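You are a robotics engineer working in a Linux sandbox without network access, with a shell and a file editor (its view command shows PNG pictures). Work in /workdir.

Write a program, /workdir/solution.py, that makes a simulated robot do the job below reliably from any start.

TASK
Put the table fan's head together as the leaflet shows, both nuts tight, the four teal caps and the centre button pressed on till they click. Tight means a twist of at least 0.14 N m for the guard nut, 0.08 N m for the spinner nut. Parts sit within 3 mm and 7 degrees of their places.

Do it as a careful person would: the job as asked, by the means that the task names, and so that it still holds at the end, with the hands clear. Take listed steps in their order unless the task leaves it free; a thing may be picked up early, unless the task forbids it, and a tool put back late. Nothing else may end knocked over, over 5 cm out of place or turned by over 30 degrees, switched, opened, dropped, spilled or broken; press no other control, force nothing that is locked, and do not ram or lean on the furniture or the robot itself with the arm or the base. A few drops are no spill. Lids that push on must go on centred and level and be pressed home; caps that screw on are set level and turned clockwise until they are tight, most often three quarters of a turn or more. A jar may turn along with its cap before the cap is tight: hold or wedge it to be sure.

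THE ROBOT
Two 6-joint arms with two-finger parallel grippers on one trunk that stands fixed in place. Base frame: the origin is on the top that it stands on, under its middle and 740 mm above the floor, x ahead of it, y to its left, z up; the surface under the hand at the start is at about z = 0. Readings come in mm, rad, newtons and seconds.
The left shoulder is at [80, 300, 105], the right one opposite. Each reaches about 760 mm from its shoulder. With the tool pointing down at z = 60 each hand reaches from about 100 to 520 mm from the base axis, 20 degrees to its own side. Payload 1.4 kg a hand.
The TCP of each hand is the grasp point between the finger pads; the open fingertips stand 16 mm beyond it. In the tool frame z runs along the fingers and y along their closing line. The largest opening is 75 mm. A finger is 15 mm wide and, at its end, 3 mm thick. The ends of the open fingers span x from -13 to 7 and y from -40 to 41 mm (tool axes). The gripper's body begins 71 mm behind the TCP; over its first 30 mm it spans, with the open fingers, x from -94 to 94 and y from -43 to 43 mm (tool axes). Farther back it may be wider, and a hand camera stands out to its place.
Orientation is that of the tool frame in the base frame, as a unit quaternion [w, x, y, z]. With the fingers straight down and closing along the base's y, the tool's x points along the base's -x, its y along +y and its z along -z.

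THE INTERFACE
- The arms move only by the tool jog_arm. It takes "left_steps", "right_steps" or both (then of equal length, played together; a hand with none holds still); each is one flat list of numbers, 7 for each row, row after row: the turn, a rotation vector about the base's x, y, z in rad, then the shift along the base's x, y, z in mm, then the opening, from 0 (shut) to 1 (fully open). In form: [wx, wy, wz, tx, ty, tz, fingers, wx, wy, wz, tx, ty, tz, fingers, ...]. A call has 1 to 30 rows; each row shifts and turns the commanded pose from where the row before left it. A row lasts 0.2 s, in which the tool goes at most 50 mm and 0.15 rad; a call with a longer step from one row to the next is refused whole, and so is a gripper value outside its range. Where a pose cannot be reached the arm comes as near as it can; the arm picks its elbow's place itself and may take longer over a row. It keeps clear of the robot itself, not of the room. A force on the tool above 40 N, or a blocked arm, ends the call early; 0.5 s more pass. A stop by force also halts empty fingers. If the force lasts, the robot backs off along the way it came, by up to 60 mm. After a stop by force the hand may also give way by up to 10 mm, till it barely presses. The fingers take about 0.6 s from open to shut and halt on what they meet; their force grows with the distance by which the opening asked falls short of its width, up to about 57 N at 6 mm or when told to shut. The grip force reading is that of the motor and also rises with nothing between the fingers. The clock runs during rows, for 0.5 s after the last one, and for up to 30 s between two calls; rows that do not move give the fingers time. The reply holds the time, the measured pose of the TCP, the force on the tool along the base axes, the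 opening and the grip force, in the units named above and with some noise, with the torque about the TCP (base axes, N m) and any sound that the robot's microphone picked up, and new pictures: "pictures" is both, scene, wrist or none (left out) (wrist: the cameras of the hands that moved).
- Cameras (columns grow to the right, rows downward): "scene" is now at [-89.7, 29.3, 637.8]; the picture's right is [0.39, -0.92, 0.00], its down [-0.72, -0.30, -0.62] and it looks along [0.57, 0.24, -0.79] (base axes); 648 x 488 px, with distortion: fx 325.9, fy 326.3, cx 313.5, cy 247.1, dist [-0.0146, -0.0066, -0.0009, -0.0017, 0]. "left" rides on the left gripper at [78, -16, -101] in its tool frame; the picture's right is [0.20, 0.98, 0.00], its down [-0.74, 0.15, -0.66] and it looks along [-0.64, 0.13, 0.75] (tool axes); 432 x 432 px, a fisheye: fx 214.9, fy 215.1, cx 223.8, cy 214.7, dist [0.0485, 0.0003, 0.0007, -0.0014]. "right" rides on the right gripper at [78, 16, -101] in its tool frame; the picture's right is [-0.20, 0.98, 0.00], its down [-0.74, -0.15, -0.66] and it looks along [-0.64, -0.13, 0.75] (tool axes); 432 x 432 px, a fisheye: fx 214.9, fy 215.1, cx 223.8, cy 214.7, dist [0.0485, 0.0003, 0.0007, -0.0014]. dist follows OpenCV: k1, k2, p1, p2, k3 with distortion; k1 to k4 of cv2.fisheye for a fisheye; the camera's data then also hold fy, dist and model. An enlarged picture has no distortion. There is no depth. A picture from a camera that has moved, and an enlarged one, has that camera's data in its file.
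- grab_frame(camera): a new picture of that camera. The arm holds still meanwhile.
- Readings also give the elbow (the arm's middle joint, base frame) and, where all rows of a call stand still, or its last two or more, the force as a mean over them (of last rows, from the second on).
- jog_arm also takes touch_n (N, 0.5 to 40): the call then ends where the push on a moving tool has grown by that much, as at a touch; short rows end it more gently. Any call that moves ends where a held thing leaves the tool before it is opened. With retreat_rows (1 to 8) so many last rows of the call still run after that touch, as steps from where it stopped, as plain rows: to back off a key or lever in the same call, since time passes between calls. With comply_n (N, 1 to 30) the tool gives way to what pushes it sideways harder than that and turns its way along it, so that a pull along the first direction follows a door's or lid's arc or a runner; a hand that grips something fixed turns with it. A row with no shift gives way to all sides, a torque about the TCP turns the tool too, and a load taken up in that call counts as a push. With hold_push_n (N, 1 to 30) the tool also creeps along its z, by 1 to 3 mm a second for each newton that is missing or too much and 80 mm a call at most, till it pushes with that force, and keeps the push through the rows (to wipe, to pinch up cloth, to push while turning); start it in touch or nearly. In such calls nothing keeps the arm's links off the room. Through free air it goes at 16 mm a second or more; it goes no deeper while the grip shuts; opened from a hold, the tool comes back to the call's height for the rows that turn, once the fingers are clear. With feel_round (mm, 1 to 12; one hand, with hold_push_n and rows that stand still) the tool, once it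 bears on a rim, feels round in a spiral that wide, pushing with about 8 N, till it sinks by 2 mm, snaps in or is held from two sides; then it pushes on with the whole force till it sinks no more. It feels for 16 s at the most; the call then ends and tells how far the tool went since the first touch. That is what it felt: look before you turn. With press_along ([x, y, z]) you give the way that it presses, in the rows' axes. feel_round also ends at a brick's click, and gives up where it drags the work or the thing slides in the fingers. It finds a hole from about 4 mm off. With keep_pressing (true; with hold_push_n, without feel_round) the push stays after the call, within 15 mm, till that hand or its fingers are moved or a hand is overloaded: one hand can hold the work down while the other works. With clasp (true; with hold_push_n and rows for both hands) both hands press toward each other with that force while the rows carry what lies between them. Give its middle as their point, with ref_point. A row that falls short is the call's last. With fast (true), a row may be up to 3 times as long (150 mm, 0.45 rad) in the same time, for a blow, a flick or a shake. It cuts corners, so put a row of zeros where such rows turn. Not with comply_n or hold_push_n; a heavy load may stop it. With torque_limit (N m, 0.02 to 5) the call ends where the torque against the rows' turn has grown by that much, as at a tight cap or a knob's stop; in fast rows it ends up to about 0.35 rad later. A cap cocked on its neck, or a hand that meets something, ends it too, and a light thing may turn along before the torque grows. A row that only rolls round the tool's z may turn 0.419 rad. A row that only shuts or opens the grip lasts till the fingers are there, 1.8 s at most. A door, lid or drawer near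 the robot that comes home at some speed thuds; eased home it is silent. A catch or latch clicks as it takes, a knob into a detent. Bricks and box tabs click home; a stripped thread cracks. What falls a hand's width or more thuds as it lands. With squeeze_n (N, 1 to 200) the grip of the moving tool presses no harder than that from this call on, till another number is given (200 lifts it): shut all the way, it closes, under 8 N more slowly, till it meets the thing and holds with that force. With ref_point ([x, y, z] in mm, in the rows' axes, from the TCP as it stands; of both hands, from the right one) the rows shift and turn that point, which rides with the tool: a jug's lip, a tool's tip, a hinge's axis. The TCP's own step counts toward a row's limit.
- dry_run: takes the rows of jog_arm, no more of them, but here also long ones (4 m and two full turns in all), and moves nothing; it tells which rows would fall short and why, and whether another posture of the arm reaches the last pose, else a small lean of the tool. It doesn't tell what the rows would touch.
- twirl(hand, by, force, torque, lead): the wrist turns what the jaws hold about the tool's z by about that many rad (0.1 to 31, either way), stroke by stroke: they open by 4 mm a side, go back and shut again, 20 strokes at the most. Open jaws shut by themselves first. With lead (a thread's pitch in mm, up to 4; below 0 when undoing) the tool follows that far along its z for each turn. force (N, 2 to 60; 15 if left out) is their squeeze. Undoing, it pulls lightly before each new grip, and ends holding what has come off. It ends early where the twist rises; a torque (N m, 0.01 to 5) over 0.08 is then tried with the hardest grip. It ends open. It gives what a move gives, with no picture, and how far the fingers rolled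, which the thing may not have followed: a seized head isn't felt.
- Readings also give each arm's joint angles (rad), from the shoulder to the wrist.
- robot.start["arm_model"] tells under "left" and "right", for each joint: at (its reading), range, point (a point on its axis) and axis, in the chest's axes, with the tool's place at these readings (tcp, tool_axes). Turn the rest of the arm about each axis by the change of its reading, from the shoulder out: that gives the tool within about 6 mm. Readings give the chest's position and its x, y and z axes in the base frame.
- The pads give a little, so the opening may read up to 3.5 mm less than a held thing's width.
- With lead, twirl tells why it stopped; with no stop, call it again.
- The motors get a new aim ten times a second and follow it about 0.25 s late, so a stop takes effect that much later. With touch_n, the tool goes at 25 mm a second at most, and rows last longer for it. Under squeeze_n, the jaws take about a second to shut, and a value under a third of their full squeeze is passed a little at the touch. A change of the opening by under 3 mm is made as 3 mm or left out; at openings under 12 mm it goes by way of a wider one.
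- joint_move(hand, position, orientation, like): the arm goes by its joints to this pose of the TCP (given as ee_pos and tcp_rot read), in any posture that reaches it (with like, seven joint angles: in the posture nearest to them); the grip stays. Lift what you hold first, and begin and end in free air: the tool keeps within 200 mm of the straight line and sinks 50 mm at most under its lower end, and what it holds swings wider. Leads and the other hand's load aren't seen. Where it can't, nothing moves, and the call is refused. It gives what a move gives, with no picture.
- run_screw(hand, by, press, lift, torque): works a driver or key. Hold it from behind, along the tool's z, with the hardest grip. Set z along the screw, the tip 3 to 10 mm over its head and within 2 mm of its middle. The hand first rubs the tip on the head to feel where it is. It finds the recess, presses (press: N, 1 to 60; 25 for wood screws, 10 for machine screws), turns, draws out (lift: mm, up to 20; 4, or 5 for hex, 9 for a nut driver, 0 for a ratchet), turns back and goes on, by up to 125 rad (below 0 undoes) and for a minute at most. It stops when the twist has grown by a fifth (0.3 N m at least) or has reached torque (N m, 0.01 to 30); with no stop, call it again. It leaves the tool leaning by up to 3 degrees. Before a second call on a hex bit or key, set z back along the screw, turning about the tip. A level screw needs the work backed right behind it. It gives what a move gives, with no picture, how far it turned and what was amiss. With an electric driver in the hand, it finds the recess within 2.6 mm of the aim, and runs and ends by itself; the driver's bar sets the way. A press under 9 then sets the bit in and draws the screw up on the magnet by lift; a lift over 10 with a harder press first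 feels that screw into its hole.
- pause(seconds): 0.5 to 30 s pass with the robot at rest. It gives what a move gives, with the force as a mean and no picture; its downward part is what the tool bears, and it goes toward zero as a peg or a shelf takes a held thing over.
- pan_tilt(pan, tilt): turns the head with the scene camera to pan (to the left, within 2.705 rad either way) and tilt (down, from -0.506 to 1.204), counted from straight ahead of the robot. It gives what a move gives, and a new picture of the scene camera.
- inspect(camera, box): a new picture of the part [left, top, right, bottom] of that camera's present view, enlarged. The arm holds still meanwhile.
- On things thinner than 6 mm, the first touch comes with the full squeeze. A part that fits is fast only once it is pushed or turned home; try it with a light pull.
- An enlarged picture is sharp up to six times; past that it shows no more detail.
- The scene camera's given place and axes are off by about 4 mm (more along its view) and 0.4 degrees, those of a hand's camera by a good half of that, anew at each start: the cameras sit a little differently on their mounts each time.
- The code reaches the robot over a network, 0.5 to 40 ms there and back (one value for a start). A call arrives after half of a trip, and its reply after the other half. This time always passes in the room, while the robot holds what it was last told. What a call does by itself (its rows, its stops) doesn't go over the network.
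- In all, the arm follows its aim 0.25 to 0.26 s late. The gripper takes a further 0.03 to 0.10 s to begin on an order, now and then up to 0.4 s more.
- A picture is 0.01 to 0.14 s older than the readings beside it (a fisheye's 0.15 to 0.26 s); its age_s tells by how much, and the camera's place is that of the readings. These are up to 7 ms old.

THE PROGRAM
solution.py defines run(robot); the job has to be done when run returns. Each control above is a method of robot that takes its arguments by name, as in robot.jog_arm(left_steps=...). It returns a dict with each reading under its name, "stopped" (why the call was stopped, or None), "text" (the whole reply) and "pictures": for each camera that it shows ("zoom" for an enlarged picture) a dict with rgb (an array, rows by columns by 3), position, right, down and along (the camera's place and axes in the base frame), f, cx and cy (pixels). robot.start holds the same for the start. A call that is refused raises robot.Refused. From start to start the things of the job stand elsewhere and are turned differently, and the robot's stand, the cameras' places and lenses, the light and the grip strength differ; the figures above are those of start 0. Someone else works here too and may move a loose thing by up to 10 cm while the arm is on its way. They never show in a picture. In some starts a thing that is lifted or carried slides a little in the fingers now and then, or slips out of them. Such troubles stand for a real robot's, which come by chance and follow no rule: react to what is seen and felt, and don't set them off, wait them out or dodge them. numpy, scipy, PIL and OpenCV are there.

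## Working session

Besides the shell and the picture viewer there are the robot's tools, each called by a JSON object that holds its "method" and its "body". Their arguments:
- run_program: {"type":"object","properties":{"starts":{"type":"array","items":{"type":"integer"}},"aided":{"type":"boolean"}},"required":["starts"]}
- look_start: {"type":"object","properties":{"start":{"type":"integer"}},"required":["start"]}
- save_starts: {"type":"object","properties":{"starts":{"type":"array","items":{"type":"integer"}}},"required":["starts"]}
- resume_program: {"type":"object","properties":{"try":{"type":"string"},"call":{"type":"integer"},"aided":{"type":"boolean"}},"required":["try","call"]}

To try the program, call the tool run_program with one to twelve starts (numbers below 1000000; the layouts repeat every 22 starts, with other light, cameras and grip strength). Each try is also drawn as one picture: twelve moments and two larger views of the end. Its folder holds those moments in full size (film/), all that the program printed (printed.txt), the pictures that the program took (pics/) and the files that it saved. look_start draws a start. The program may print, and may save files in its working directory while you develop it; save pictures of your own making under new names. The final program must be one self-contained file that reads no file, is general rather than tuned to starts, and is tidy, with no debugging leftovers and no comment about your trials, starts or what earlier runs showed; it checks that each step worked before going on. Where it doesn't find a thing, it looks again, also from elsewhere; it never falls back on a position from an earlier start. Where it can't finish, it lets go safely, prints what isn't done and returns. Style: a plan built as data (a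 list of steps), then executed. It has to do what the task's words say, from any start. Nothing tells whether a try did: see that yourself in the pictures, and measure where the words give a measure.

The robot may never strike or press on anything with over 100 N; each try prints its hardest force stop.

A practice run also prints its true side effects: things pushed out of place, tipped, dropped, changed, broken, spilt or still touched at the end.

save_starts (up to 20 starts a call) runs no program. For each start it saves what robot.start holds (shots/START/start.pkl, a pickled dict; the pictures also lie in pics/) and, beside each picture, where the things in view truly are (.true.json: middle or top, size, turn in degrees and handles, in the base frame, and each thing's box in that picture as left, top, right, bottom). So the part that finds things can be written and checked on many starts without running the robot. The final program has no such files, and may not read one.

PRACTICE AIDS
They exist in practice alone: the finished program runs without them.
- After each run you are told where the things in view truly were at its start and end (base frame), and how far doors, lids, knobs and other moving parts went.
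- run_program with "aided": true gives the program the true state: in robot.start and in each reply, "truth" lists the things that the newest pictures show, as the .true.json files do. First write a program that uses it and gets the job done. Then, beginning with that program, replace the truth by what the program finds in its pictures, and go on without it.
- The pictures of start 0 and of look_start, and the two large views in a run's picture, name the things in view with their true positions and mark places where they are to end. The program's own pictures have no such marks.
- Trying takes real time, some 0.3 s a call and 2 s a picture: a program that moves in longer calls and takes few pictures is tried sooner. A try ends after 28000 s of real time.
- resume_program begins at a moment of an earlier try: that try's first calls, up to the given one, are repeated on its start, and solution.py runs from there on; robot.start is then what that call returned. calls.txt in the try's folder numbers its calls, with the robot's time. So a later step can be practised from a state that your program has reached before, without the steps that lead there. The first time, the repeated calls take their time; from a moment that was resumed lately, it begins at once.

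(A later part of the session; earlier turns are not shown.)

{"method": "run_program", "body": {"starts": [2,13,16,29,39,26,27,28,36,23,31,40]}}

```text
start 2: the program ran to its end; ended at 1596 s after 1048 calls; force stops 0; side effects: none; picture: runs/047_start2/film.png
truly, at the start (base frame, mm): rear guard middle [775.0, 83.0, 35.0], turned 180.0 degrees; shaft spacer middle [535.0, 260.0, 24.0], turned -180.0 degrees; fan propeller middle [641.0, 278.0, 21.0], turned 159.0 degrees; front guard middle [260.0, 83.0, 32.0], turned 180.0 degrees; guard nut middle [476.0, 197.0, 17.0], turned 100.0 degrees; spinner nut middle [403.0, 124.0, 20.0], turned 87.0 degrees; guard cap middle [323.0, 265.0, 18.0], turned -54.0 degrees; guard cap middle [473.0, 275.0, 18.0], turned 95.0 degrees; guard cap middle [356.0, 242.0, 18.0], turned 107.0 degrees; guard cap middle [316.0, 203.0, 18.0], turned -9.0 degrees; centre button middle [234.0, 271.0, 18.0], turned 124.0 degrees; fan head leaflet middle [439.0, -161.0, 133.0], turned -174.0 degrees; fan job board middle [510.0, 145.0, 21.0], turned 180.0 degrees; fan housing middle [510.0, 100.0, 69.0], turned 180.0 degrees
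truly, at the end (base frame, mm): rear guard middle [510.0, 100.0, 97.0], turned -177.0 degrees; fan propeller middle [509.0, 105.0, 108.0], turned 150.0 degrees; front guard middle [510.0, 100.0, 128.0], turned -177.0 degrees; guard nut middle [510.0, 100.0, 82.0], turned 10.0 degrees; spinner nut middle [510.0, 100.0, 127.0], turned 135.0 degrees; guard cap middle [323.0, 265.0, 18.0], turned -54.0 degrees; guard cap middle [473.0, 275.0, 18.0], turned 95.0 degrees; guard cap middle [356.0, 242.0, 18.0], turned 107.0 degrees; guard cap middle [606.0, 224.0, 18.0], turned -38.0 degrees; centre button middle [234.0, 271.0, 18.0], turned 124.0 degrees; fan head leaflet middle [439.0, -161.0, 133.0], turned -174.0 degrees; fan job board middle [510.0, 145.0, 21.0], turned 180.0 degrees; fan housing middle [510.0, 100.0, 69.0], turned -179.0 degrees
[94] put the rear guard on: no way to take the rear guard
[272] press cap 1 on: the cap does not go on
[304] press cap 1 on: the cap does not go on
[306] press cap 1 on: no room on the board for the cap
[306] press cap 1 on: no room on the board for the cap
[306] press cap 1 on: no room on the board for the cap
[306] press cap 1 on: no room on the board for the cap
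[307] Not done: press cap 1 on; press cap 2 on; press cap 3 on; press cap 4 on; press the centre button on

start 13: the program ran to its end; ended at 1310 s after 924 calls; force stops 0; side effects: none; picture: runs/047_start13/film.png
truly, at the start (base frame, mm): rear guard middle [775.0, 83.0, 35.0], turned -180.0 degrees; shaft spacer middle [535.0, 260.0, 24.0], turned -180.0 degrees; fan propeller middle [690.0, 264.0, 21.0], turned 69.0 degrees; front guard middle [206.0, 107.0, 32.0], turned 10.0 degrees; guard nut middle [490.0, 205.0, 17.0], turned -180.0 degrees; spinner nut middle [412.0, 105.0, 20.0], turned 128.0 degrees; guard cap middle [346.0, 128.0, 18.0], turned 123.0 degrees; guard cap middle [356.0, 231.0, 18.0], turned -31.0 degrees; guard cap middle [416.0, 161.0, 18.0], turned 77.0 degrees; guard cap middle [424.0, 265.0, 18.0], turned 7.0 degrees; centre button middle [206.0, 321.0, 13.0], turned 158.0 degrees; fan job board middle [510.0, 145.0, 21.0], turned -180.0 degrees; fan housing middle [510.0, 100.0, 69.0], turned -180.0 degrees; fan head leaflet middle [584.0, -146.0, 133.0], turned -179.0 degrees
truly, at the end (base frame, mm): rear guard middle [510.0, 100.0, 97.0], turned -178.0 degrees; fan propeller middle [516.0, 100.0, 108.0], turned 50.0 degrees; front guard middle [510.0, 100.0, 128.0], turned 2.0 degrees; guard nut middle [510.0, 100.0, 82.0], turned 91.0 degrees; spinner nut middle [510.0, 100.0, 127.0], turned -165.0 degrees; guard cap middle [448.0, 33.0, 117.0], turned 136.0 degrees; guard cap middle [577.0, 38.0, 117.0], turned -6.0 degrees; guard cap middle [444.0, 162.0, 117.0], turned 38.0 degrees; guard cap middle [572.0, 167.0, 117.0], turned -9.0 degrees; centre button middle [510.0, 100.0,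 150.0], turned 36.0 degrees; fan head leaflet middle [584.0, -146.0, 133.0], turned -179.0 degrees; fan job board middle [510.0, 145.0, 21.0], turned 180.0 degrees; fan housing middle [510.0, 100.0, 69.0], turned -180.0 degrees
[271] The fan's head is put together.

start 16: the program ran to its end; ended at 1257 s after 892 calls; force stops 0; side effects: none; picture: runs/047_start16/film.png
truly, at the start (base frame, mm): rear guard middle [775.0, 83.0, 35.0], turned -180.0 degrees; shaft spacer middle [535.0, 260.0, 24.0], turned -180.0 degrees; fan propeller middle [642.0, 231.0, 21.0], turned 180.0 degrees; front guard middle [260.0, 83.0, 32.0], turned -180.0 degrees; guard nut middle [490.0, 205.0, 17.0], turned -180.0 degrees; spinner nut middle [428.0, 155.0, 20.0], turned -10.0 degrees; guard cap middle [404.0, 245.0, 18.0], turned 62.0 degrees; guard cap middle [306.0, 254.0, 18.0], turned -122.0 degrees; guard cap middle [472.0, 267.0, 18.0], turned 171.0 degrees; guard cap middle [323.0, 205.0, 18.0], turned -139.0 degrees; centre button middle [251.0, 212.0, 18.0], turned -177.0 degrees; fan job board middle [510.0, 145.0, 21.0], turned 180.0 degrees; fan housing middle [510.0, 100.0, 69.0], turned 180.0 degrees; fan head leaflet middle [585.0, -163.0, 133.0], turned -177.0 degrees
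truly, at the end (base frame, mm): rear guard middle [510.0, 99.0, 97.0], turned -178.0 degrees; fan propeller middle [507.0, 104.0, 108.0], turned 173.0 degrees; front guard middle [509.0, 100.0, 128.0], turned -178.0 degrees; spinner nut middle [510.0, 99.0, 127.0], turned 34.0 degrees; guard cap middle [404.0, 245.0, 18.0], turned 62.0 degrees; guard cap middle [306.0, 254.0, 18.0], turned -123.0 degrees; guard cap middle [472.0, 267.0, 18.0], turned 171.0 degrees; guard cap middle [387.0, 1.0, 18.0], turned -149.0 degrees; centre button middle [251.0, 212.0, 18.0], turned -177.0 degrees; fan head leaflet middle [585.0, -163.0, 133.0], turned -177.0 degrees; fan job board middle [510.0, 145.0, 21.0], turned 180.0 degrees; fan housing middle [510.0, 99.0, 69.0], turned 180.0 degrees
[196] press cap 1 on: the cap does not click
[204] press cap 1 on: the cap does not click
[217] press cap 1 on: the cap does not click
[229] press cap 1 on: the cap does not click
[242] press cap 1 on: the cap does not click
[254] press cap 1 on: the cap does not click
[257] Not done: press cap 1 on; press cap 2 on; press cap 3 on; press cap 4 on; press the centre button on

start 29: the program ran to its end; ended at 1277 s after 912 calls; force stops 0; side effects: none; picture: runs/047_start29/film.png
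truly, at the start (base frame, mm): rear guard middle [719.0, 65.0, 35.0], turned 177.0 degrees; shaft spacer middle [535.0, 260.0, 24.0], turned -180.0 degrees; fan propeller middle [706.0, 267.0, 21.0], turned 98.0 degrees; front guard middle [240.0, 100.0, 32.0], turned 96.0 degrees; guard nut middle [527.0, 200.0, 17.0], turned -105.0 degrees; spinner nut middle [439.0, 224.0, 20.0], turned 45.0 degrees; guard cap middle [384.0, 165.0, 18.0], turned 158.0 degrees; guard cap middle [337.0, 262.0, 18.0], turned 127.0 degrees; guard cap middle [369.0, 102.0, 18.0], turned 175.0 degrees; guard cap middle [423.0, 128.0, 18.0], turned -38.0 degrees; centre button middle [238.0, 290.0, 18.0], turned -128.0 degrees; fan head leaflet middle [410.0, -165.0, 133.0], turned 176.0 degrees; fan job board middle [510.0, 145.0, 21.0], turned -180.0 degrees; fan housing middle [510.0, 100.0, 69.0], turned -180.0 degrees
truly, at the end (base frame, mm): rear guard middle [510.0, 99.0, 97.0], turned -179.0 degrees; shaft spacer middle [510.0, 99.0, 93.0], turned 163.0 degrees; fan propeller middle [515.0, 102.0, 108.0], turned 79.0 degrees; front guard middle [510.0, 100.0, 128.0], turned 91.0 degrees; guard nut middle [510.0, 99.0, 82.0], turned 165.0 degrees; spinner nut middle [510.0, 99.0, 127.0], turned 124.0 degrees; guard cap middle [573.0, 165.0, 117.0], turned 159.0 degrees; guard cap middle [576.0, 37.0, 117.0], turned 157.0 degrees; guard cap middle [444.0, 162.0, 117.0], turned 148.0 degrees; guard cap middle [447.0, 34.0, 117.0], turned -66.0 degrees; centre button middle [510.0, 100.0, 150.0], turned -119.0 degrees; fan head leaflet middle [410.0, -165.0, 133.0], turned 176.0 degrees; fan job board middle [510.0, 145.0, 21.0], turned 180.0 degrees; fan housing middle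 [510.0, 99.0, 69.0], turned 180.0 degrees
[190] press cap 1 on: the cap does not click
[202] press cap 1 on: the cap does not click
[262] The fan's head is put together.

start 39: the program ran to its end; ended at 1207 s after 808 calls; force stops 0; side effects: none; picture: runs/047_start39/film.png
truly, at the start (base frame, mm): rear guard middle [775.0, 83.0, 35.0], turned -180.0 degrees; shaft spacer middle [535.0, 260.0, 24.0], turned -180.0 degrees; fan propeller middle [642.0, 231.0, 21.0], turned 180.0 degrees; front guard middle [260.0, 83.0, 32.0], turned 180.0 degrees; guard nut middle [537.0, 187.0, 17.0], turned 147.0 degrees; spinner nut middle [398.0, 246.0, 20.0], turned -119.0 degrees; guard cap middle [365.0, 123.0, 18.0], turned -166.0 degrees; guard cap middle [409.0, 169.0, 18.0], turned -158.0 degrees; guard cap middle [346.0, 192.0, 18.0], turned -31.0 degrees; guard cap middle [309.0, 239.0, 18.0], turned 151.0 degrees; fan head leaflet middle [529.0, -183.0, 133.0], turned 178.0 degrees; fan job board middle [510.0, 145.0, 21.0], turned 180.0 degrees; fan housing middle [510.0, 100.0, 69.0], turned 180.0 degrees
truly, at the end (base frame, mm): rear guard middle [510.0, 100.0, 97.0], turned -178.0 degrees; fan propeller middle [508.0, 105.0, 108.0], turned 165.0 degrees; front guard middle [509.0, 99.0, 128.0], turned -178.0 degrees; guard nut middle [510.0, 100.0, 82.0], turned 120.0 degrees; spinner nut middle [510.0, 100.0, 127.0], turned -88.0 degrees; guard cap middle [447.0, 34.0, 117.0], turned 144.0 degrees; guard cap middle [576.0, 37.0, 117.0], turned -127.0 degrees; guard cap middle [444.0, 162.0, 117.0], turned -48.0 degrees; guard cap middle [572.0, 166.0, 117.0], turned 146.0 degrees; centre button middle [509.0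, 99.0, 150.0], turned 113.0 degrees; fan head leaflet middle [529.0, -183.0, 133.0], turned 178.0 degrees; fan job board middle [510.0, 145.0, 21.0], turned 180.0 degrees; fan housing middle [510.0, 100.0, 69.0], turned -180.0 degrees
[220] The fan's head is put together.

start 26: the program ran to its end; ended at 1234 s after 834 calls; force stops 0; side effects: none; picture: runs/047_start26/film.png
truly, at the start (base frame, mm): rear guard middle [775.0, 83.0, 35.0], turned 180.0 degrees; shaft spacer middle [535.0, 260.0, 24.0], turned -180.0 degrees; fan propeller middle [701.0, 275.0, 21.0], turned 123.0 degrees; front guard middle [192.0, 43.0, 32.0], turned 2.0 degrees; guard nut middle [490.0, 205.0, 17.0], turned -180.0 degrees; spinner nut middle [369.0, 193.0, 20.0], turned -85.0 degrees; guard cap middle [382.0, 152.0, 18.0], turned -175.0 degrees; guard cap middle [294.0, 192.0, 18.0], turned 151.0 degrees; guard cap middle [362.0, 100.0, 18.0], turned -174.0 degrees; guard cap middle [415.0, 249.0, 18.0], turned 83.0 degrees; centre button middle [243.0, 199.0, 18.0], turned -177.0 degrees; fan head leaflet middle [548.0, -165.0, 133.0], turned 173.0 degrees; fan job board middle [510.0, 145.0, 21.0], turned 180.0 degrees; fan housing middle [510.0, 100.0, 69.0], turned -180.0 degrees
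truly, at the end (base frame, mm): rear guard middle [510.0, 100.0, 97.0], turned -177.0 degrees; shaft spacer middle [510.0, 100.0, 93.0], turned 162.0 degrees; fan propeller middle [513.0, 104.0, 108.0], turned 103.0 degrees; front guard middle [510.0, 100.0, 128.0], turned 3.0 degrees; guard nut middle [510.0, 100.0, 82.0], turned 100.0 degrees; spinner nut middle [510.0, 100.0, 127.0], turned -43.0 degrees; guard cap middle [443.0, 161.0, 117.0], turned 150.0 degrees; guard cap middle [571.0, 167.0, 117.0], turned 157.0 degrees; guard cap middle [449.0, 33.0, 117.0], turned 136.0 degrees; guard cap middle [577.0, 39.0, 117.0], turned 114.0 degrees; centre button middle [510.0, 100.0, 150.0], turned -143.0 degrees; fan head leaflet middle [548.0, -165.0, 133.0], turned 173.0 degrees; fan job board middle [510.0, 145.0, 21.0], turned 180.0 degrees; fan housing middle [510.0, 100.0, 69.0], turned -179.0 degrees
[236] The fan's head is put together.

start 27: the program ran to its end; ended at 1148 s after 792 calls; force stops 0; side effects: none; picture: runs/047_start27/film.png
truly, at the start (base frame, mm): rear guard middle [712.0, 89.0, 35.0], turned 179.0 degrees; shaft spacer middle [535.0, 260.0, 24.0], turned -180.0 degrees; fan propeller middle [695.0, 271.0, 21.0], turned -173.0 degrees; front guard middle [260.0, 83.0, 32.0], turned 180.0 degrees; guard nut middle [480.0, 187.0, 17.0], turned 0.0 degrees; spinner nut middle [298.0, 217.0, 20.0], turned -146.0 degrees; guard cap middle [372.0, 121.0, 18.0], turned -14.0 degrees; guard cap middle [346.0, 200.0, 18.0], turned -147.0 degrees; guard cap middle [340.0, 252.0, 18.0], turned -87.0 degrees; guard cap middle [410.0, 120.0, 18.0], turned -166.0 degrees; centre button middle [184.0, 255.0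, 18.0], turned -156.0 degrees; fan job board middle [510.0, 145.0, 21.0], turned -180.0 degrees; fan head leaflet middle [556.0, -154.0, 133.0], turned 178.0 degrees; fan housing middle [510.0, 100.0, 69.0], turned -180.0 degrees
truly, at the end (base frame, mm): rear guard middle [510.0, 100.0, 97.0], turned -179.0 degrees; fan propeller middle [508.0, 104.0, 108.0], turned 168.0 degrees; front guard middle [510.0, 100.0, 128.0], turned -179.0 degrees; guard nut middle [510.0, 100.0, 82.0], turned -32.0 degrees; spinner nut middle [510.0, 100.0, 127.0], turned -105.0 degrees; guard cap middle [445.0, 163.0, 117.0], turned -25.0 degrees; guard cap middle [573.0, 165.0, 117.0], turned -150.0 degrees; guard cap middle [447.0, 34.0, 117.0], turned -155.0 degrees; guard cap middle [576.0, 36.0, 117.0], turned -120.0 degrees; centre button middle [510.0, 100.0, 150.0], turned 172.0 degrees; fan head leaflet middle [556.0, -154.0, 133.0], turned 178.0 degrees; fan job board middle [510.0, 145.0, 21.0], turned 180.0 degrees; fan housing middle [510.0, 100.0, 69.0], turned 180.0 degrees
[241] The fan's head is put together.

start 28: the program ran to its end; ended at 567 s after 406 calls; force stops 0; side effects: none; picture: runs/047_start28/film.png
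truly, at the start (base frame, mm): rear guard middle [775.0, 83.0, 35.0], turned 180.0 degrees; shaft spacer middle [535.0, 260.0, 24.0], turned -180.0 degrees; fan propeller middle [749.0, 266.0, 21.0], turned 60.0 degrees; front guard middle [169.0, 121.0, 32.0], turned 90.0 degrees; guard nut middle [514.0, 201.0, 17.0], turned 144.0 degrees; spinner nut middle [365.0, 194.0, 20.0], turned 163.0 degrees; guard cap middle [308.0, 152.0, 18.0], turned 106.0 degrees; guard cap middle [357.0, 124.0, 18.0], turned 21.0 degrees; guard cap middle [297.0, 255.0, 18.0], turned -133.0 degrees; guard cap middle [340.0, 265.0, 18.0], turned 111.0 degrees; centre button middle [230.0, 237.0, 18.0], turned 171.0 degrees; fan head leaflet middle [464.0, -173.0, 133.0], turned -177.0 degrees; fan job board middle [510.0, 145.0, 21.0], turned -180.0 degrees; fan housing middle [510.0, 100.0, 69.0], turned -180.0 degrees
truly, at the end (base frame, mm): rear guard middle [510.0, 100.0, 97.0], turned -180.0 degrees; shaft spacer middle [510.0, 99.0, 93.0], turned 162.0 degrees; fan propeller middle [749.0, 266.0, 21.0], turned 60.0 degrees; front guard middle [169.0, 121.0, 32.0], turned 90.0 degrees; guard nut middle [510.0, 100.0, 82.0], turned 55.0 degrees; spinner nut middle [365.0, 194.0, 20.0], turned 163.0 degrees; guard cap middle [308.0, 152.0, 18.0], turned 106.0 degrees; guard cap middle [357.0, 124.0, 18.0], turned 21.0 degrees; guard cap middle [297.0, 255.0, 18.0], turned -133.0 degrees; guard cap middle [340.0, 265.0, 18.0], turned 111.0 degrees; centre button middle [230.0, 237.0, 18.0], turned 171.0 degrees; fan head leaflet middle [464.0, -173.0, 133.0], turned -177.0 degrees; fan job board middle [510.0, 145.0, 21.0], turned 180.0 degrees; fan housing middle [510.0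, 100.0, 69.0], turned 179.0 degrees
[131] put the propeller on: no room on the board for the propeller
[131] put the propeller on: no room on the board for the propeller
[131] put the propeller on: no room on the board for the propeller
[131] put the propeller on: no room on the board for the propeller
[131] put the propeller on: no room on the board for the propeller
[131] put the propeller on: no room on the board for the propeller
[132] Not done: put the propeller on; start the spinner nut; tighten the spinner nut; put the front guard on; press cap 1 on; press cap 2 on; press cap 3 on; press cap 4 on; press the centre button on

start 36: the program ran to its end; ended at 1255 s after 896 calls; force stops 0; side effects: none; picture: runs/047_start36/film.png
truly, at the start (base frame, mm): rear guard middle [775.0, 83.0, 35.0], turned 180.0 degrees; shaft spacer middle [535.0, 260.0, 24.0], turned -180.0 degrees; fan propeller middle [642.0, 231.0, 21.0], turned 180.0 degrees; front guard middle [289.0, 111.0, 32.0], turned -168.0 degrees; guard nut middle [519.0, 205.0, 17.0], turned -178.0 degrees; spinner nut middle [423.0, 133.0, 20.0], turned 27.0 degrees; guard cap middle [385.0, 253.0, 18.0], turned -20.0 degrees; guard cap middle [435.0, 175.0, 18.0], turned -64.0 degrees; guard cap middle [305.0, 237.0, 18.0], turned 3.0 degrees; guard cap middle [434.0, 224.0, 18.0], turned 157.0 degrees; centre button middle [161.0, 91.0, 18.0], turned -2.0 degrees; fan job board middle [510.0, 145.0, 21.0], turned 180.0 degrees; fan housing middle [510.0, 100.0, 69.0], turned 180.0 degrees; fan head leaflet middle [583.0, -147.0, 133.0], turned -177.0 degrees
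truly, at the end (base frame, mm): rear guard middle [510.0, 99.0, 97.0], turned -178.0 degrees; fan propeller middle [508.0, 104.0, 108.0], turned 166.0 degrees; front guard middle [510.0, 100.0, 128.0], turned -178.0 degrees; spinner nut middle [510.0, 99.0, 127.0], turned 121.0 degrees; guard cap middle [385.0, 253.0, 18.0], turned -20.0 degrees; guard cap middle [413.0, 286.0, 18.0], turned -47.0 degrees; guard cap middle [384.0, 2.0, 18.0], turned -27.0 degrees; guard cap middle [434.0, 224.0, 18.0], turned 157.0 degrees; centre button middle [161.0, 91.0, 18.0], turned -2.0 degrees; fan head leaflet middle [583.0, -147.0, 133.0], turned -177.0 degrees; fan job board middle [510.0, 145.0, 21.0], turned 180.0 degrees; fan housing middle [510.0, 99.0, 69.0], turned 180.0 degrees
[196] press cap 1 on: the cap does not click
[208] press cap 1 on: the cap does not click
[219] press cap 1 on: the cap does not click
[229] press cap 1 on: the cap does not click
[244] press cap 1 on: the cap does not click
[256] press cap 1 on: the cap does not click
[259] Not done: press cap 1 on; press cap 2 on; press cap 3 on; press cap 4 on; press the centre button on

start 23: the program ran to its end; ended at 1066 s after 698 calls; force stops 0; side effects: none; picture: runs/047_start23/film.png
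truly, at the start (base frame, mm): rear guard middle [775.0, 83.0, 35.0], turned 180.0 degrees; shaft spacer middle [535.0, 260.0, 24.0], turned -180.0 degrees; fan propeller middle [642.0, 231.0, 21.0], turned 180.0 degrees; front guard middle [169.0, 112.0, 32.0], turned -5.0 degrees; guard nut middle [522.0, 202.0, 17.0], turned 27.0 degrees; spinner nut middle [305.0, 200.0, 20.0], turned -125.0 degrees; guard cap middle [470.0, 265.0, 18.0], turned 180.0 degrees; guard cap middle [414.0, 138.0, 18.0], turned 44.0 degrees; guard cap middle [371.0, 122.0, 18.0], turned -102.0 degrees; guard cap middle [303.0, 265.0, 18.0], turned 44.0 degrees; centre button middle [227.0, 258.0, 18.0], turned -55.0 degrees; fan head leaflet middle [467.0, -166.0, 133.0], turned 178.0 degrees; fan job board middle [510.0, 145.0, 21.0], turned 180.0 degrees; fan housing middle [510.0, 100.0, 69.0], turned 180.0 degrees
truly, at the end (base frame, mm): rear guard middle [510.0, 99.0, 97.0], turned -179.0 degrees; fan propeller middle [508.0, 105.0, 108.0], turned 164.0 degrees; front guard middle [510.0, 100.0, 128.0], turned 1.0 degrees; guard cap middle [470.0, 265.0, 18.0], turned 180.0 degrees; guard cap middle [373.0, 180.0, 18.0], turned 48.0 degrees; guard cap middle [642.0, 150.0, 18.0], turned -139.0 degrees; guard cap middle [303.0, 265.0, 18.0], turned 44.0 degrees; centre button middle [227.0, 258.0, 18.0], turned -55.0 degrees; fan head leaflet middle [467.0, -166.0, 133.0], turned 178.0 degrees; fan job board middle [510.0, 145.0, 21.0], turned 180.0 degrees; fan housing middle [510.0, 99.0, 69.0], turned 179.0 degrees
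[193] press cap 1 on: the cap does not click
[205] press cap 1 on: the cap does not click
[208] press cap 1 on: no way to take the cap
[208] press cap 1 on: no room on the board for the cap
[208] press cap 1 on: no room on the board for the cap
[208] press cap 1 on: no room on the board for the cap
[209] Not done: press cap 1 on; press cap 2 on; press cap 3 on; press cap 4 on; press the centre button on

start 31: the program ran to its end; ended at 1154 s after 799 calls; force stops 0; side effects: none; picture: runs/047_start31/film.png
truly, at the start (base frame, mm): rear guard middle [775.0, 83.0, 35.0], turned -180.0 degrees; shaft spacer middle [535.0, 260.0, 24.0], turned -180.0 degrees; fan propeller middle [698.0, 261.0, 21.0], turned -177.0 degrees; front guard middle [195.0, 96.0, 32.0], turned -180.0 degrees; guard nut middle [490.0, 205.0, 17.0], turned -180.0 degrees; spinner nut middle [572.0, 271.0, 20.0], turned 82.0 degrees; guard cap middle [332.0, 105.0, 18.0], turned 138.0 degrees; guard cap middle [422.0, 265.0, 18.0], turned -180.0 degrees; guard cap middle [389.0, 126.0, 18.0], turned 109.0 degrees; guard cap middle [425.0, 214.0, 18.0], turned -121.0 degrees; centre button middle [228.0, 294.0, 18.0], turned -113.0 degrees; fan head leaflet middle [484.0, -181.0, 133.0], turned 175.0 degrees; fan job board middle [510.0, 145.0, 21.0], turned -180.0 degrees; fan housing middle [510.0, 100.0, 69.0], turned -180.0 degrees
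truly, at the end (base frame, mm): rear guard middle [510.0, 100.0, 97.0], turned -178.0 degrees; fan propeller middle [508.0, 105.0, 108.0], turned 165.0 degrees; front guard middle [510.0, 100.0, 128.0], turned -179.0 degrees; guard nut middle [510.0, 100.0, 82.0], turned 91.0 degrees; spinner nut middle [510.0, 100.0, 127.0], turned 106.0 degrees; guard cap middle [573.0, 166.0, 117.0], turned 153.0 degrees; guard cap middle [576.0, 37.0, 117.0], turned -164.0 degrees; guard cap middle [444.0, 162.0, 117.0], turned 80.0 degrees; guard cap middle [448.0, 34.0, 117.0], turned -146.0 degrees; centre button middle [510.0, 100.0, 150.0], turned -151.0 degrees; fan head leaflet middle [484.0, -181.0, 133.0], turned 175.0 degrees; fan job board middle [510.0, 145.0, 21.0], turned 180.0 degrees; fan housing middle [510.0, 100.0, 69.0], turned 180.0 degrees
[224] press the centre button on: the arm was stopped: stopped in row 14 (left hand): the held thing left the tool
[236] The fan's head is put together.

start 40: the program ran to its end; ended at 1201 s after 813 calls; force stops 0; side effects: none; picture: runs/047_start40/film.png
truly, at the start (base frame, mm): rear guard middle [676.0, 76.0, 35.0], turned -177.0 degrees; shaft spacer middle [535.0, 260.0, 24.0], turned -180.0 degrees; fan propeller middle [693.0, 269.0, 21.0], turned -89.0 degrees; front guard middle [181.0, 108.0, 32.0], turned 170.0 degrees; guard nut middle [490.0, 205.0, 17.0], turned 180.0 degrees; spinner nut middle [367.0, 167.0, 20.0], turned 132.0 degrees; guard cap middle [366.0, 267.0, 18.0], turned 90.0 degrees; guard cap middle [381.0, 214.0, 18.0], turned 148.0 degrees; guard cap middle [327.0, 218.0, 18.0], turned 170.0 degrees; guard cap middle [369.0, 99.0, 18.0], turned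 -123.0 degrees; centre button middle [234.0, 277.0, 18.0], turned 89.0 degrees; fan head leaflet middle [515.0, -165.0, 133.0], turned 176.0 degrees; fan job board middle [510.0, 145.0, 21.0], turned -180.0 degrees; fan housing middle [510.0, 100.0, 69.0], turned -180.0 degrees; stabiliser job board middle [510.0, -63.0, -173.0], turned 180.0 degrees
truly, at the end (base frame, mm): rear guard middle [510.0, 99.0, 97.0], turned 180.0 degrees; fan propeller middle [508.0, 104.0, 108.0], turned 176.0 degrees; front guard middle [510.0, 99.0, 128.0], turned 180.0 degrees; guard nut middle [510.0, 100.0, 82.0], turned 92.0 degrees; spinner nut middle [510.0, 100.0, 127.0], turned 179.0 degrees; guard cap middle [446.0, 164.0, 117.0], turned 56.0 degrees; guard cap middle [445.0, 35.0, 117.0], turned 82.0 degrees; guard cap middle [575.0, 163.0, 117.0], turned 166.0 degrees; guard cap middle [574.0, 34.0, 117.0], turned -70.0 degrees; centre button middle [510.0, 99.0, 150.0], turned 102.0 degrees; fan head leaflet middle [515.0, -165.0, 133.0], turned 176.0 degrees; fan job board middle [510.0, 145.0, 21.0], turned 180.0 degrees; fan housing middle [510.0, 100.0, 69.0], turned 180.0 degrees; stabiliser job board middle [510.0, -63.0, -173.0], turned 180.0 degrees
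[233] The fan's head is put together.
```

```bash
cd /workdir/runs; for s in 16 36 23 29 39 26; do echo "--- $s"; awk '/== press cap 1/{p=1} /== press cap 2/{p=0} p' 047_start$s/log.txt | grep -v "stops so far: [0-9]*'\]" | grep -E 'way|bring|held|over|push|!!|>>|feel|aside|shut' | awk '/held/{h=$0;next} /over|bring/{print h} {print}' | sed -E 's/ t[0-9]+ tip/ tip/; s/^\[[0-9]+\] +//' | cut -c1-150 | head -$([ $s = 16 -o $s = 36 ] && echo 24 || echo 13); done
```

```text
--- 16
way cap merit 12.1 [-18.83 49.00] elbow 2.74 z 9.4
shut tip [330.51 208.75 18.03] az-18.9 lean48.9 w14.1 g21.0 F [0.56 -0.12 0.06] M [0.04 0.02 0.02]
held 0.78 [0.00 0.86 1.33 0.64 -0.62 -0.21] 14.1
bring [11.01 48.51] [0.58 0.81 0.82 0.86 2.09 0.61]
held 0.74 [-0.00 -0.08 -0.00 -0.09 -0.03 -0.13] 14.1
over [-0.27 0.03 6.90] yaw 22.9 tip [581.68 39.82 123.41] az11.3 lean48.3 w14.1 g20.9 F [-2.30 2.20 -0.70] M [0.00 -0.04 -0.04]
push 7.0 tip [580.87 39.95 115.78] az11.2 lean48.3 w14.1 g20.8 F [0.83 -0.56 7.47] M [0.04 -0.06 0.05]
push 9.0 tip [580.87 40.04 114.76] az11.1 lean48.3 w14.1 g20.7 F [0.75 -0.61 8.92] M [0.08 0.00 0.03]
push 11.0 tip [580.90 40.30 113.69] az11.1 lean48.5 w14.1 g20.5 F [-0.65 0.26 10.68] M [0.11 -0.05 0.05]
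push 13.0 tip [580.22 41.03 112.65] az11.1 lean48.6 w14.1 g20.2 F [0.29 -0.33 13.23] M [0.11 -0.09 0.08]
>> ['stops so far: 1', 'stopped in row 6 (left hand): the arm was blocked (hand on something outside); the commanded pose is now the m']
!! press cap 1 on: the cap does not click
held 0.74 [-0.00 -0.08 -0.00 -0.09 -0.03 -0.13] 14.1
bring [11.04 48.63] [0.58 0.81 0.82 0.86 2.10 0.60]
held 0.78 [-0.29 -0.01 0.04 -0.02 0.03 -0.05] 14.1
over [-0.99 -0.82 2.00] yaw 20.7 tip [583.15 40.93 118.08] az10.6 lean49.9 w14.1 g20.8 F [0.06 0.43 0.18] M [0.03 -0.03 0.03]
push 7.0 tip [582.58 40.97 115.81] az10.7 lean50.0 w14.1 g20.9 F [0.41 -0.52 7.72] M [0.10 -0.02 0.01]
push 9.0 tip [582.91 41.08 114.53] az10.4 lean50.2 w14.1 g20.5 F [0.32 -0.57 10.03] M [0.17 0.08 0.10]
push 11.0 tip [582.43 41.52 113.28] az10.6 lean50.3 w14.1 g20.8 F [0.34 -0.66 12.15] M [0.18 -0.02 0.07]
>> ['stops so far: 2', 'stopped in row 6 (left hand): the arm was blocked (hand on something outside); the commanded pose is now the m']
!! press cap 1 on: the cap does not click
aside cap [582.92 41.34 110.75] [396.00 6.00 11.00]
held 0.78 [-0.29 -0.01 0.04 -0.02 0.03 -0.05] 14.1
bring [-41.18 50.80] [0.71 0.21 2.21 -0.13 1.53 0.03]
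--- 36
way cap merit 12.0 [-12.72 49.00] elbow 2.79 z 9.4
shut tip [318.16 240.94 19.82] az-12.5 lean48.9 w14.0 g25.1 F [-0.14 -0.09 0.34] M [0.03 -0.01 0.02]
held 0.95 [-0.28 -1.00 0.41 -0.86 -0.39 -0.08] 14.0
bring [4.01 48.34] [0.55 0.78 0.88 0.81 1.99 0.48]
held 0.69 [0.07 0.07 -0.01 0.08 0.03 -0.12] 14.0
over [-0.53 -0.55 1.44] yaw 16.6 tip [587.25 43.69 118.76] az4.3 lean47.5 w14.0 g25.6 F [-1.32 1.24 -0.30] M [-0.01 0.03 -0.01]
push 7.0 tip [587.41 43.10 116.73] az4.3 lean47.5 w14.0 g24.9 F [0.26 -0.12 6.99] M [0.04 -0.06 -0.04]
push 9.0 tip [587.54 42.97 115.80] az4.4 lean47.9 w13.8 g25.3 F [-0.29 -0.21 9.25] M [0.13 -0.05 0.01]
push 11.0 tip [587.15 43.91 114.94] az4.4 lean47.8 w13.8 g25.3 F [0.36 -0.34 11.83] M [0.12 -0.03 -0.01]
>> ['stops so far: 1', 'stopped in row 6 (left hand): the arm was blocked (hand on something outside); the commanded pose is now the m']
!! press cap 1 on: the cap does not click
held 0.69 [0.07 0.07 -0.01 0.08 0.03 -0.12] 14.0
bring [11.51 48.53] [0.57 0.86 0.72 0.94 2.09 0.61]
held 0.78 [-0.06 -0.01 0.01 0.02 0.03 -0.17] 14.0
over [-0.77 -0.83 7.14] yaw 21.5 tip [589.00 44.63 125.11] az11.6 lean48.6 w14.0 g25.7 F [0.50 0.10 -0.30] M [0.01 0.00 0.02]
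push 7.0 tip [588.89 45.57 117.10] az11.6 lean48.1 w14.0 g25.2 F [0.28 -0.39 6.59] M [-0.01 -0.07 -0.02]
push 9.0 tip [588.87 45.13 115.90] az11.7 lean48.1 w14.0 g26.1 F [-0.58 0.38 8.50] M [0.01 -0.04 -0.01]
push 11.0 tip [588.71 45.71 115.10] az11.8 lean48.1 w14.0 g25.6 F [0.15 0.01 10.53] M [0.07 -0.07 0.01]
>> ['stops so far: 2', 'stopped in row 6 (left hand): the arm was blocked (hand on something outside); the commanded pose is now the m']
!! press cap 1 on: the cap does not click
aside cap [588.47 44.54 116.50] [400.00 8.00 11.00]
held 0.78 [-0.06 -0.01 0.01 0.02 0.03 -0.17] 14.0
bring [-40.64 49.17] [0.71 0.23 2.15 -0.04 1.53 0.04]
way cap merit 10.9 [-40.60 49.00] elbow 2.15 z 9.4
--- 23
way cap merit 14.4 [-29.98 49.00] elbow 2.53 z 9.4
shut tip [365.00 124.47 19.28] az-30.0 lean48.5 w13.7 g21.8 F [-0.50 0.00 -0.04] M [0.00 -0.01 -0.01]
held 0.94 [0.61 -0.63 1.82 -0.50 -0.11 -0.12] 13.7
bring [10.37 48.15] [0.61 0.76 0.90 0.79 2.13 0.60]
held 0.81 [0.10 -0.17 -0.01 -0.24 -0.07 0.03] 13.7
over [0.67 0.08 1.66] yaw 38.7 tip [568.40 40.12 118.06] az10.4 lean47.6 w13.7 g21.3 F [1.56 -1.24 0.69] M [0.03 -0.03 0.01]
push 7.0 tip [567.96 39.81 115.02] az10.4 lean47.1 w13.7 g21.5 F [-0.29 -0.05 6.04] M [0.05 -0.09 0.05]
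push 9.0 tip [568.03 39.05 113.63] az10.4 lean47.3 w13.7 g22.3 F [-0.35 -0.13 8.51] M [0.06 -0.10 0.04]
push 11.0 tip [568.00 39.52 111.76] az10.5 lean47.6 w13.7 g21.2 F [0.26 -0.88 10.88] M [0.11 -0.08 0.12]
push 13.0 tip [567.95 39.31 110.76] az10.2 lean47.7 w13.7 g21.7 F [0.79 -0.92 13.63] M [0.16 0.02 0.07]
push 15.0 tip [567.87 39.76 109.95] az10.3 lean47.5 w13.7 g21.1 F [0.12 -0.87 14.76] M [0.15 -0.05 0.11]
>> ['stops so far: 1', 'stopped in row 6 (left hand): the arm was blocked (hand on something outside); the commanded pose is now the m']
!! press cap 1 on: the cap does not click
--- 29
way cap merit 13.3 [-8.32 49.00] elbow 2.76 z 9.4
shut tip [333.71 261.46 18.06] az-8.3 lean49.0 w13.8 g26.0 F [0.13 0.00 0.26] M [0.01 -0.05 -0.01]
held 0.96 [0.31 0.45 0.26 0.91 -0.69 -0.46] 13.8
bring [9.90 48.43] [0.60 0.75 0.91 0.78 2.10 0.55]
held 0.85 [-0.16 -0.05 0.02 -0.02 0.02 0.04] 13.8
over [0.35 0.46 4.28] yaw 11.8 tip [569.85 35.49 122.90] az10.0 lean47.8 w13.8 g25.4 F [0.40 -1.10 0.00] M [0.02 0.00 -0.01]
push 7.0 tip [568.74 35.01 117.04] az9.8 lean47.9 w13.8 g25.5 F [-0.15 -0.38 6.45] M [-0.01 -0.05 -0.03]
push 9.0 tip [569.15 34.25 115.67] az9.8 lean48.2 w13.8 g24.9 F [0.64 -0.87 9.13] M [0.05 -0.06 -0.02]
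push 11.0 tip [568.59 34.79 114.05] az9.8 lean48.0 w13.8 g25.2 F [-0.01 -0.26 10.94] M [0.03 -0.06 0.05]
push 13.0 tip [568.21 34.97 113.05] az9.8 lean48.1 w13.8 g25.2 F [0.05 -0.74 12.72] M [0.06 -0.10 0.02]
>> ['stops so far: 1', 'stopped in row 6 (left hand): the arm was blocked (hand on something outside); the commanded pose is now the m']
!! press cap 1 on: the cap does not click
held 0.85 [-0.16 -0.05 0.02 -0.02 0.02 0.04] 13.8
--- 39
way cap merit 13.3 [-21.52 49.00] elbow 2.47 z 9.4
shut tip [408.06 162.92 20.89] az-21.7 lean49.1 w13.8 g24.1 F [-0.17 0.20 0.23] M [0.02 0.02 -0.01]
held 0.97 [0.18 -0.28 0.13 0.29 -0.34 0.45] 13.8
bring [9.52 48.85] [0.60 0.78 0.87 0.80 2.13 0.54]
held 0.79 [-0.01 -0.07 0.00 -0.10 -0.06 0.14] 13.8
over [-0.55 -0.15 6.20] yaw 35.9 tip [571.31 29.26 125.25] az9.4 lean48.5 w13.8 g24.4 F [0.60 -0.40 0.00] M [0.04 -0.01 0.01]
push 7.0 tip [569.76 28.65 117.36] az9.2 lean48.1 w13.8 g24.3 F [1.04 -0.25 7.03] M [0.01 -0.04 0.00]
push 9.0 tip [569.90 28.45 116.09] az9.4 lean48.3 w13.8 g25.0 F [1.04 -0.53 9.08] M [0.04 -0.07 0.00]
push 11.0 tip [570.01 28.10 114.22] az9.4 lean47.9 w13.8 g24.1 F [-0.10 -0.06 11.40] M [0.01 -0.08 0.02]
push 13.0 tip [570.42 28.58 113.12] az9.1 lean47.9 w13.8 g24.4 F [-0.44 0.40 12.45] M [0.03 -0.08 0.05]
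>> ['heard: snap']
push 15.0 tip [570.51 29.07 111.15] az9.1 lean48.2 w13.8 g23.6 F [0.69 -0.60 15.31] M [0.16 0.02 0.07]
--- 26
way cap merit 15.0 [-11.16 49.00] elbow 2.57 z 9.4
shut tip [398.68 233.77 22.06] az-11.4 lean48.8 w14.1 g22.6 F [0.06 0.04 0.11] M [-0.04 0.00 0.01]
held 0.97 [-0.29 0.52 0.68 1.07 -0.22 -0.37] 14.1
bring [15.26 48.81] [0.66 0.78 0.83 0.84 2.28 0.68]
held 0.80 [-0.19 -0.06 0.02 -0.04 0.12 0.09] 14.1
over [-0.81 0.57 1.57] yaw 26.7 tip [553.41 17.75 120.23] az14.6 lean48.8 w14.1 g21.7 F [-0.52 0.95 0.27] M [-0.02 -0.05 0.03]
push 7.0 tip [552.85 16.26 116.95] az14.3 lean48.7 w14.1 g22.4 F [1.15 -0.68 7.21] M [0.00 -0.02 0.00]
push 9.0 tip [552.81 16.25 115.35] az14.2 lean48.8 w14.1 g21.8 F [0.93 -0.51 9.42] M [0.01 -0.07 -0.02]
push 11.0 tip [552.36 16.26 113.86] az14.1 lean48.9 w14.1 g21.8 F [0.51 -0.21 11.30] M [0.03 -0.03 -0.01]
push 13.0 tip [551.92 15.20 112.28] az14.1 lean48.6 w14.1 g22.2 F [0.19 0.27 12.99] M [0.01 -0.03 -0.02]
>> ['heard: snap']
push 15.0 tip [552.07 15.02 108.28] az14.0 lean48.2 w14.1 g21.7 F [0.95 -0.26 14.84] M [0.09 -0.10 -0.01]
```

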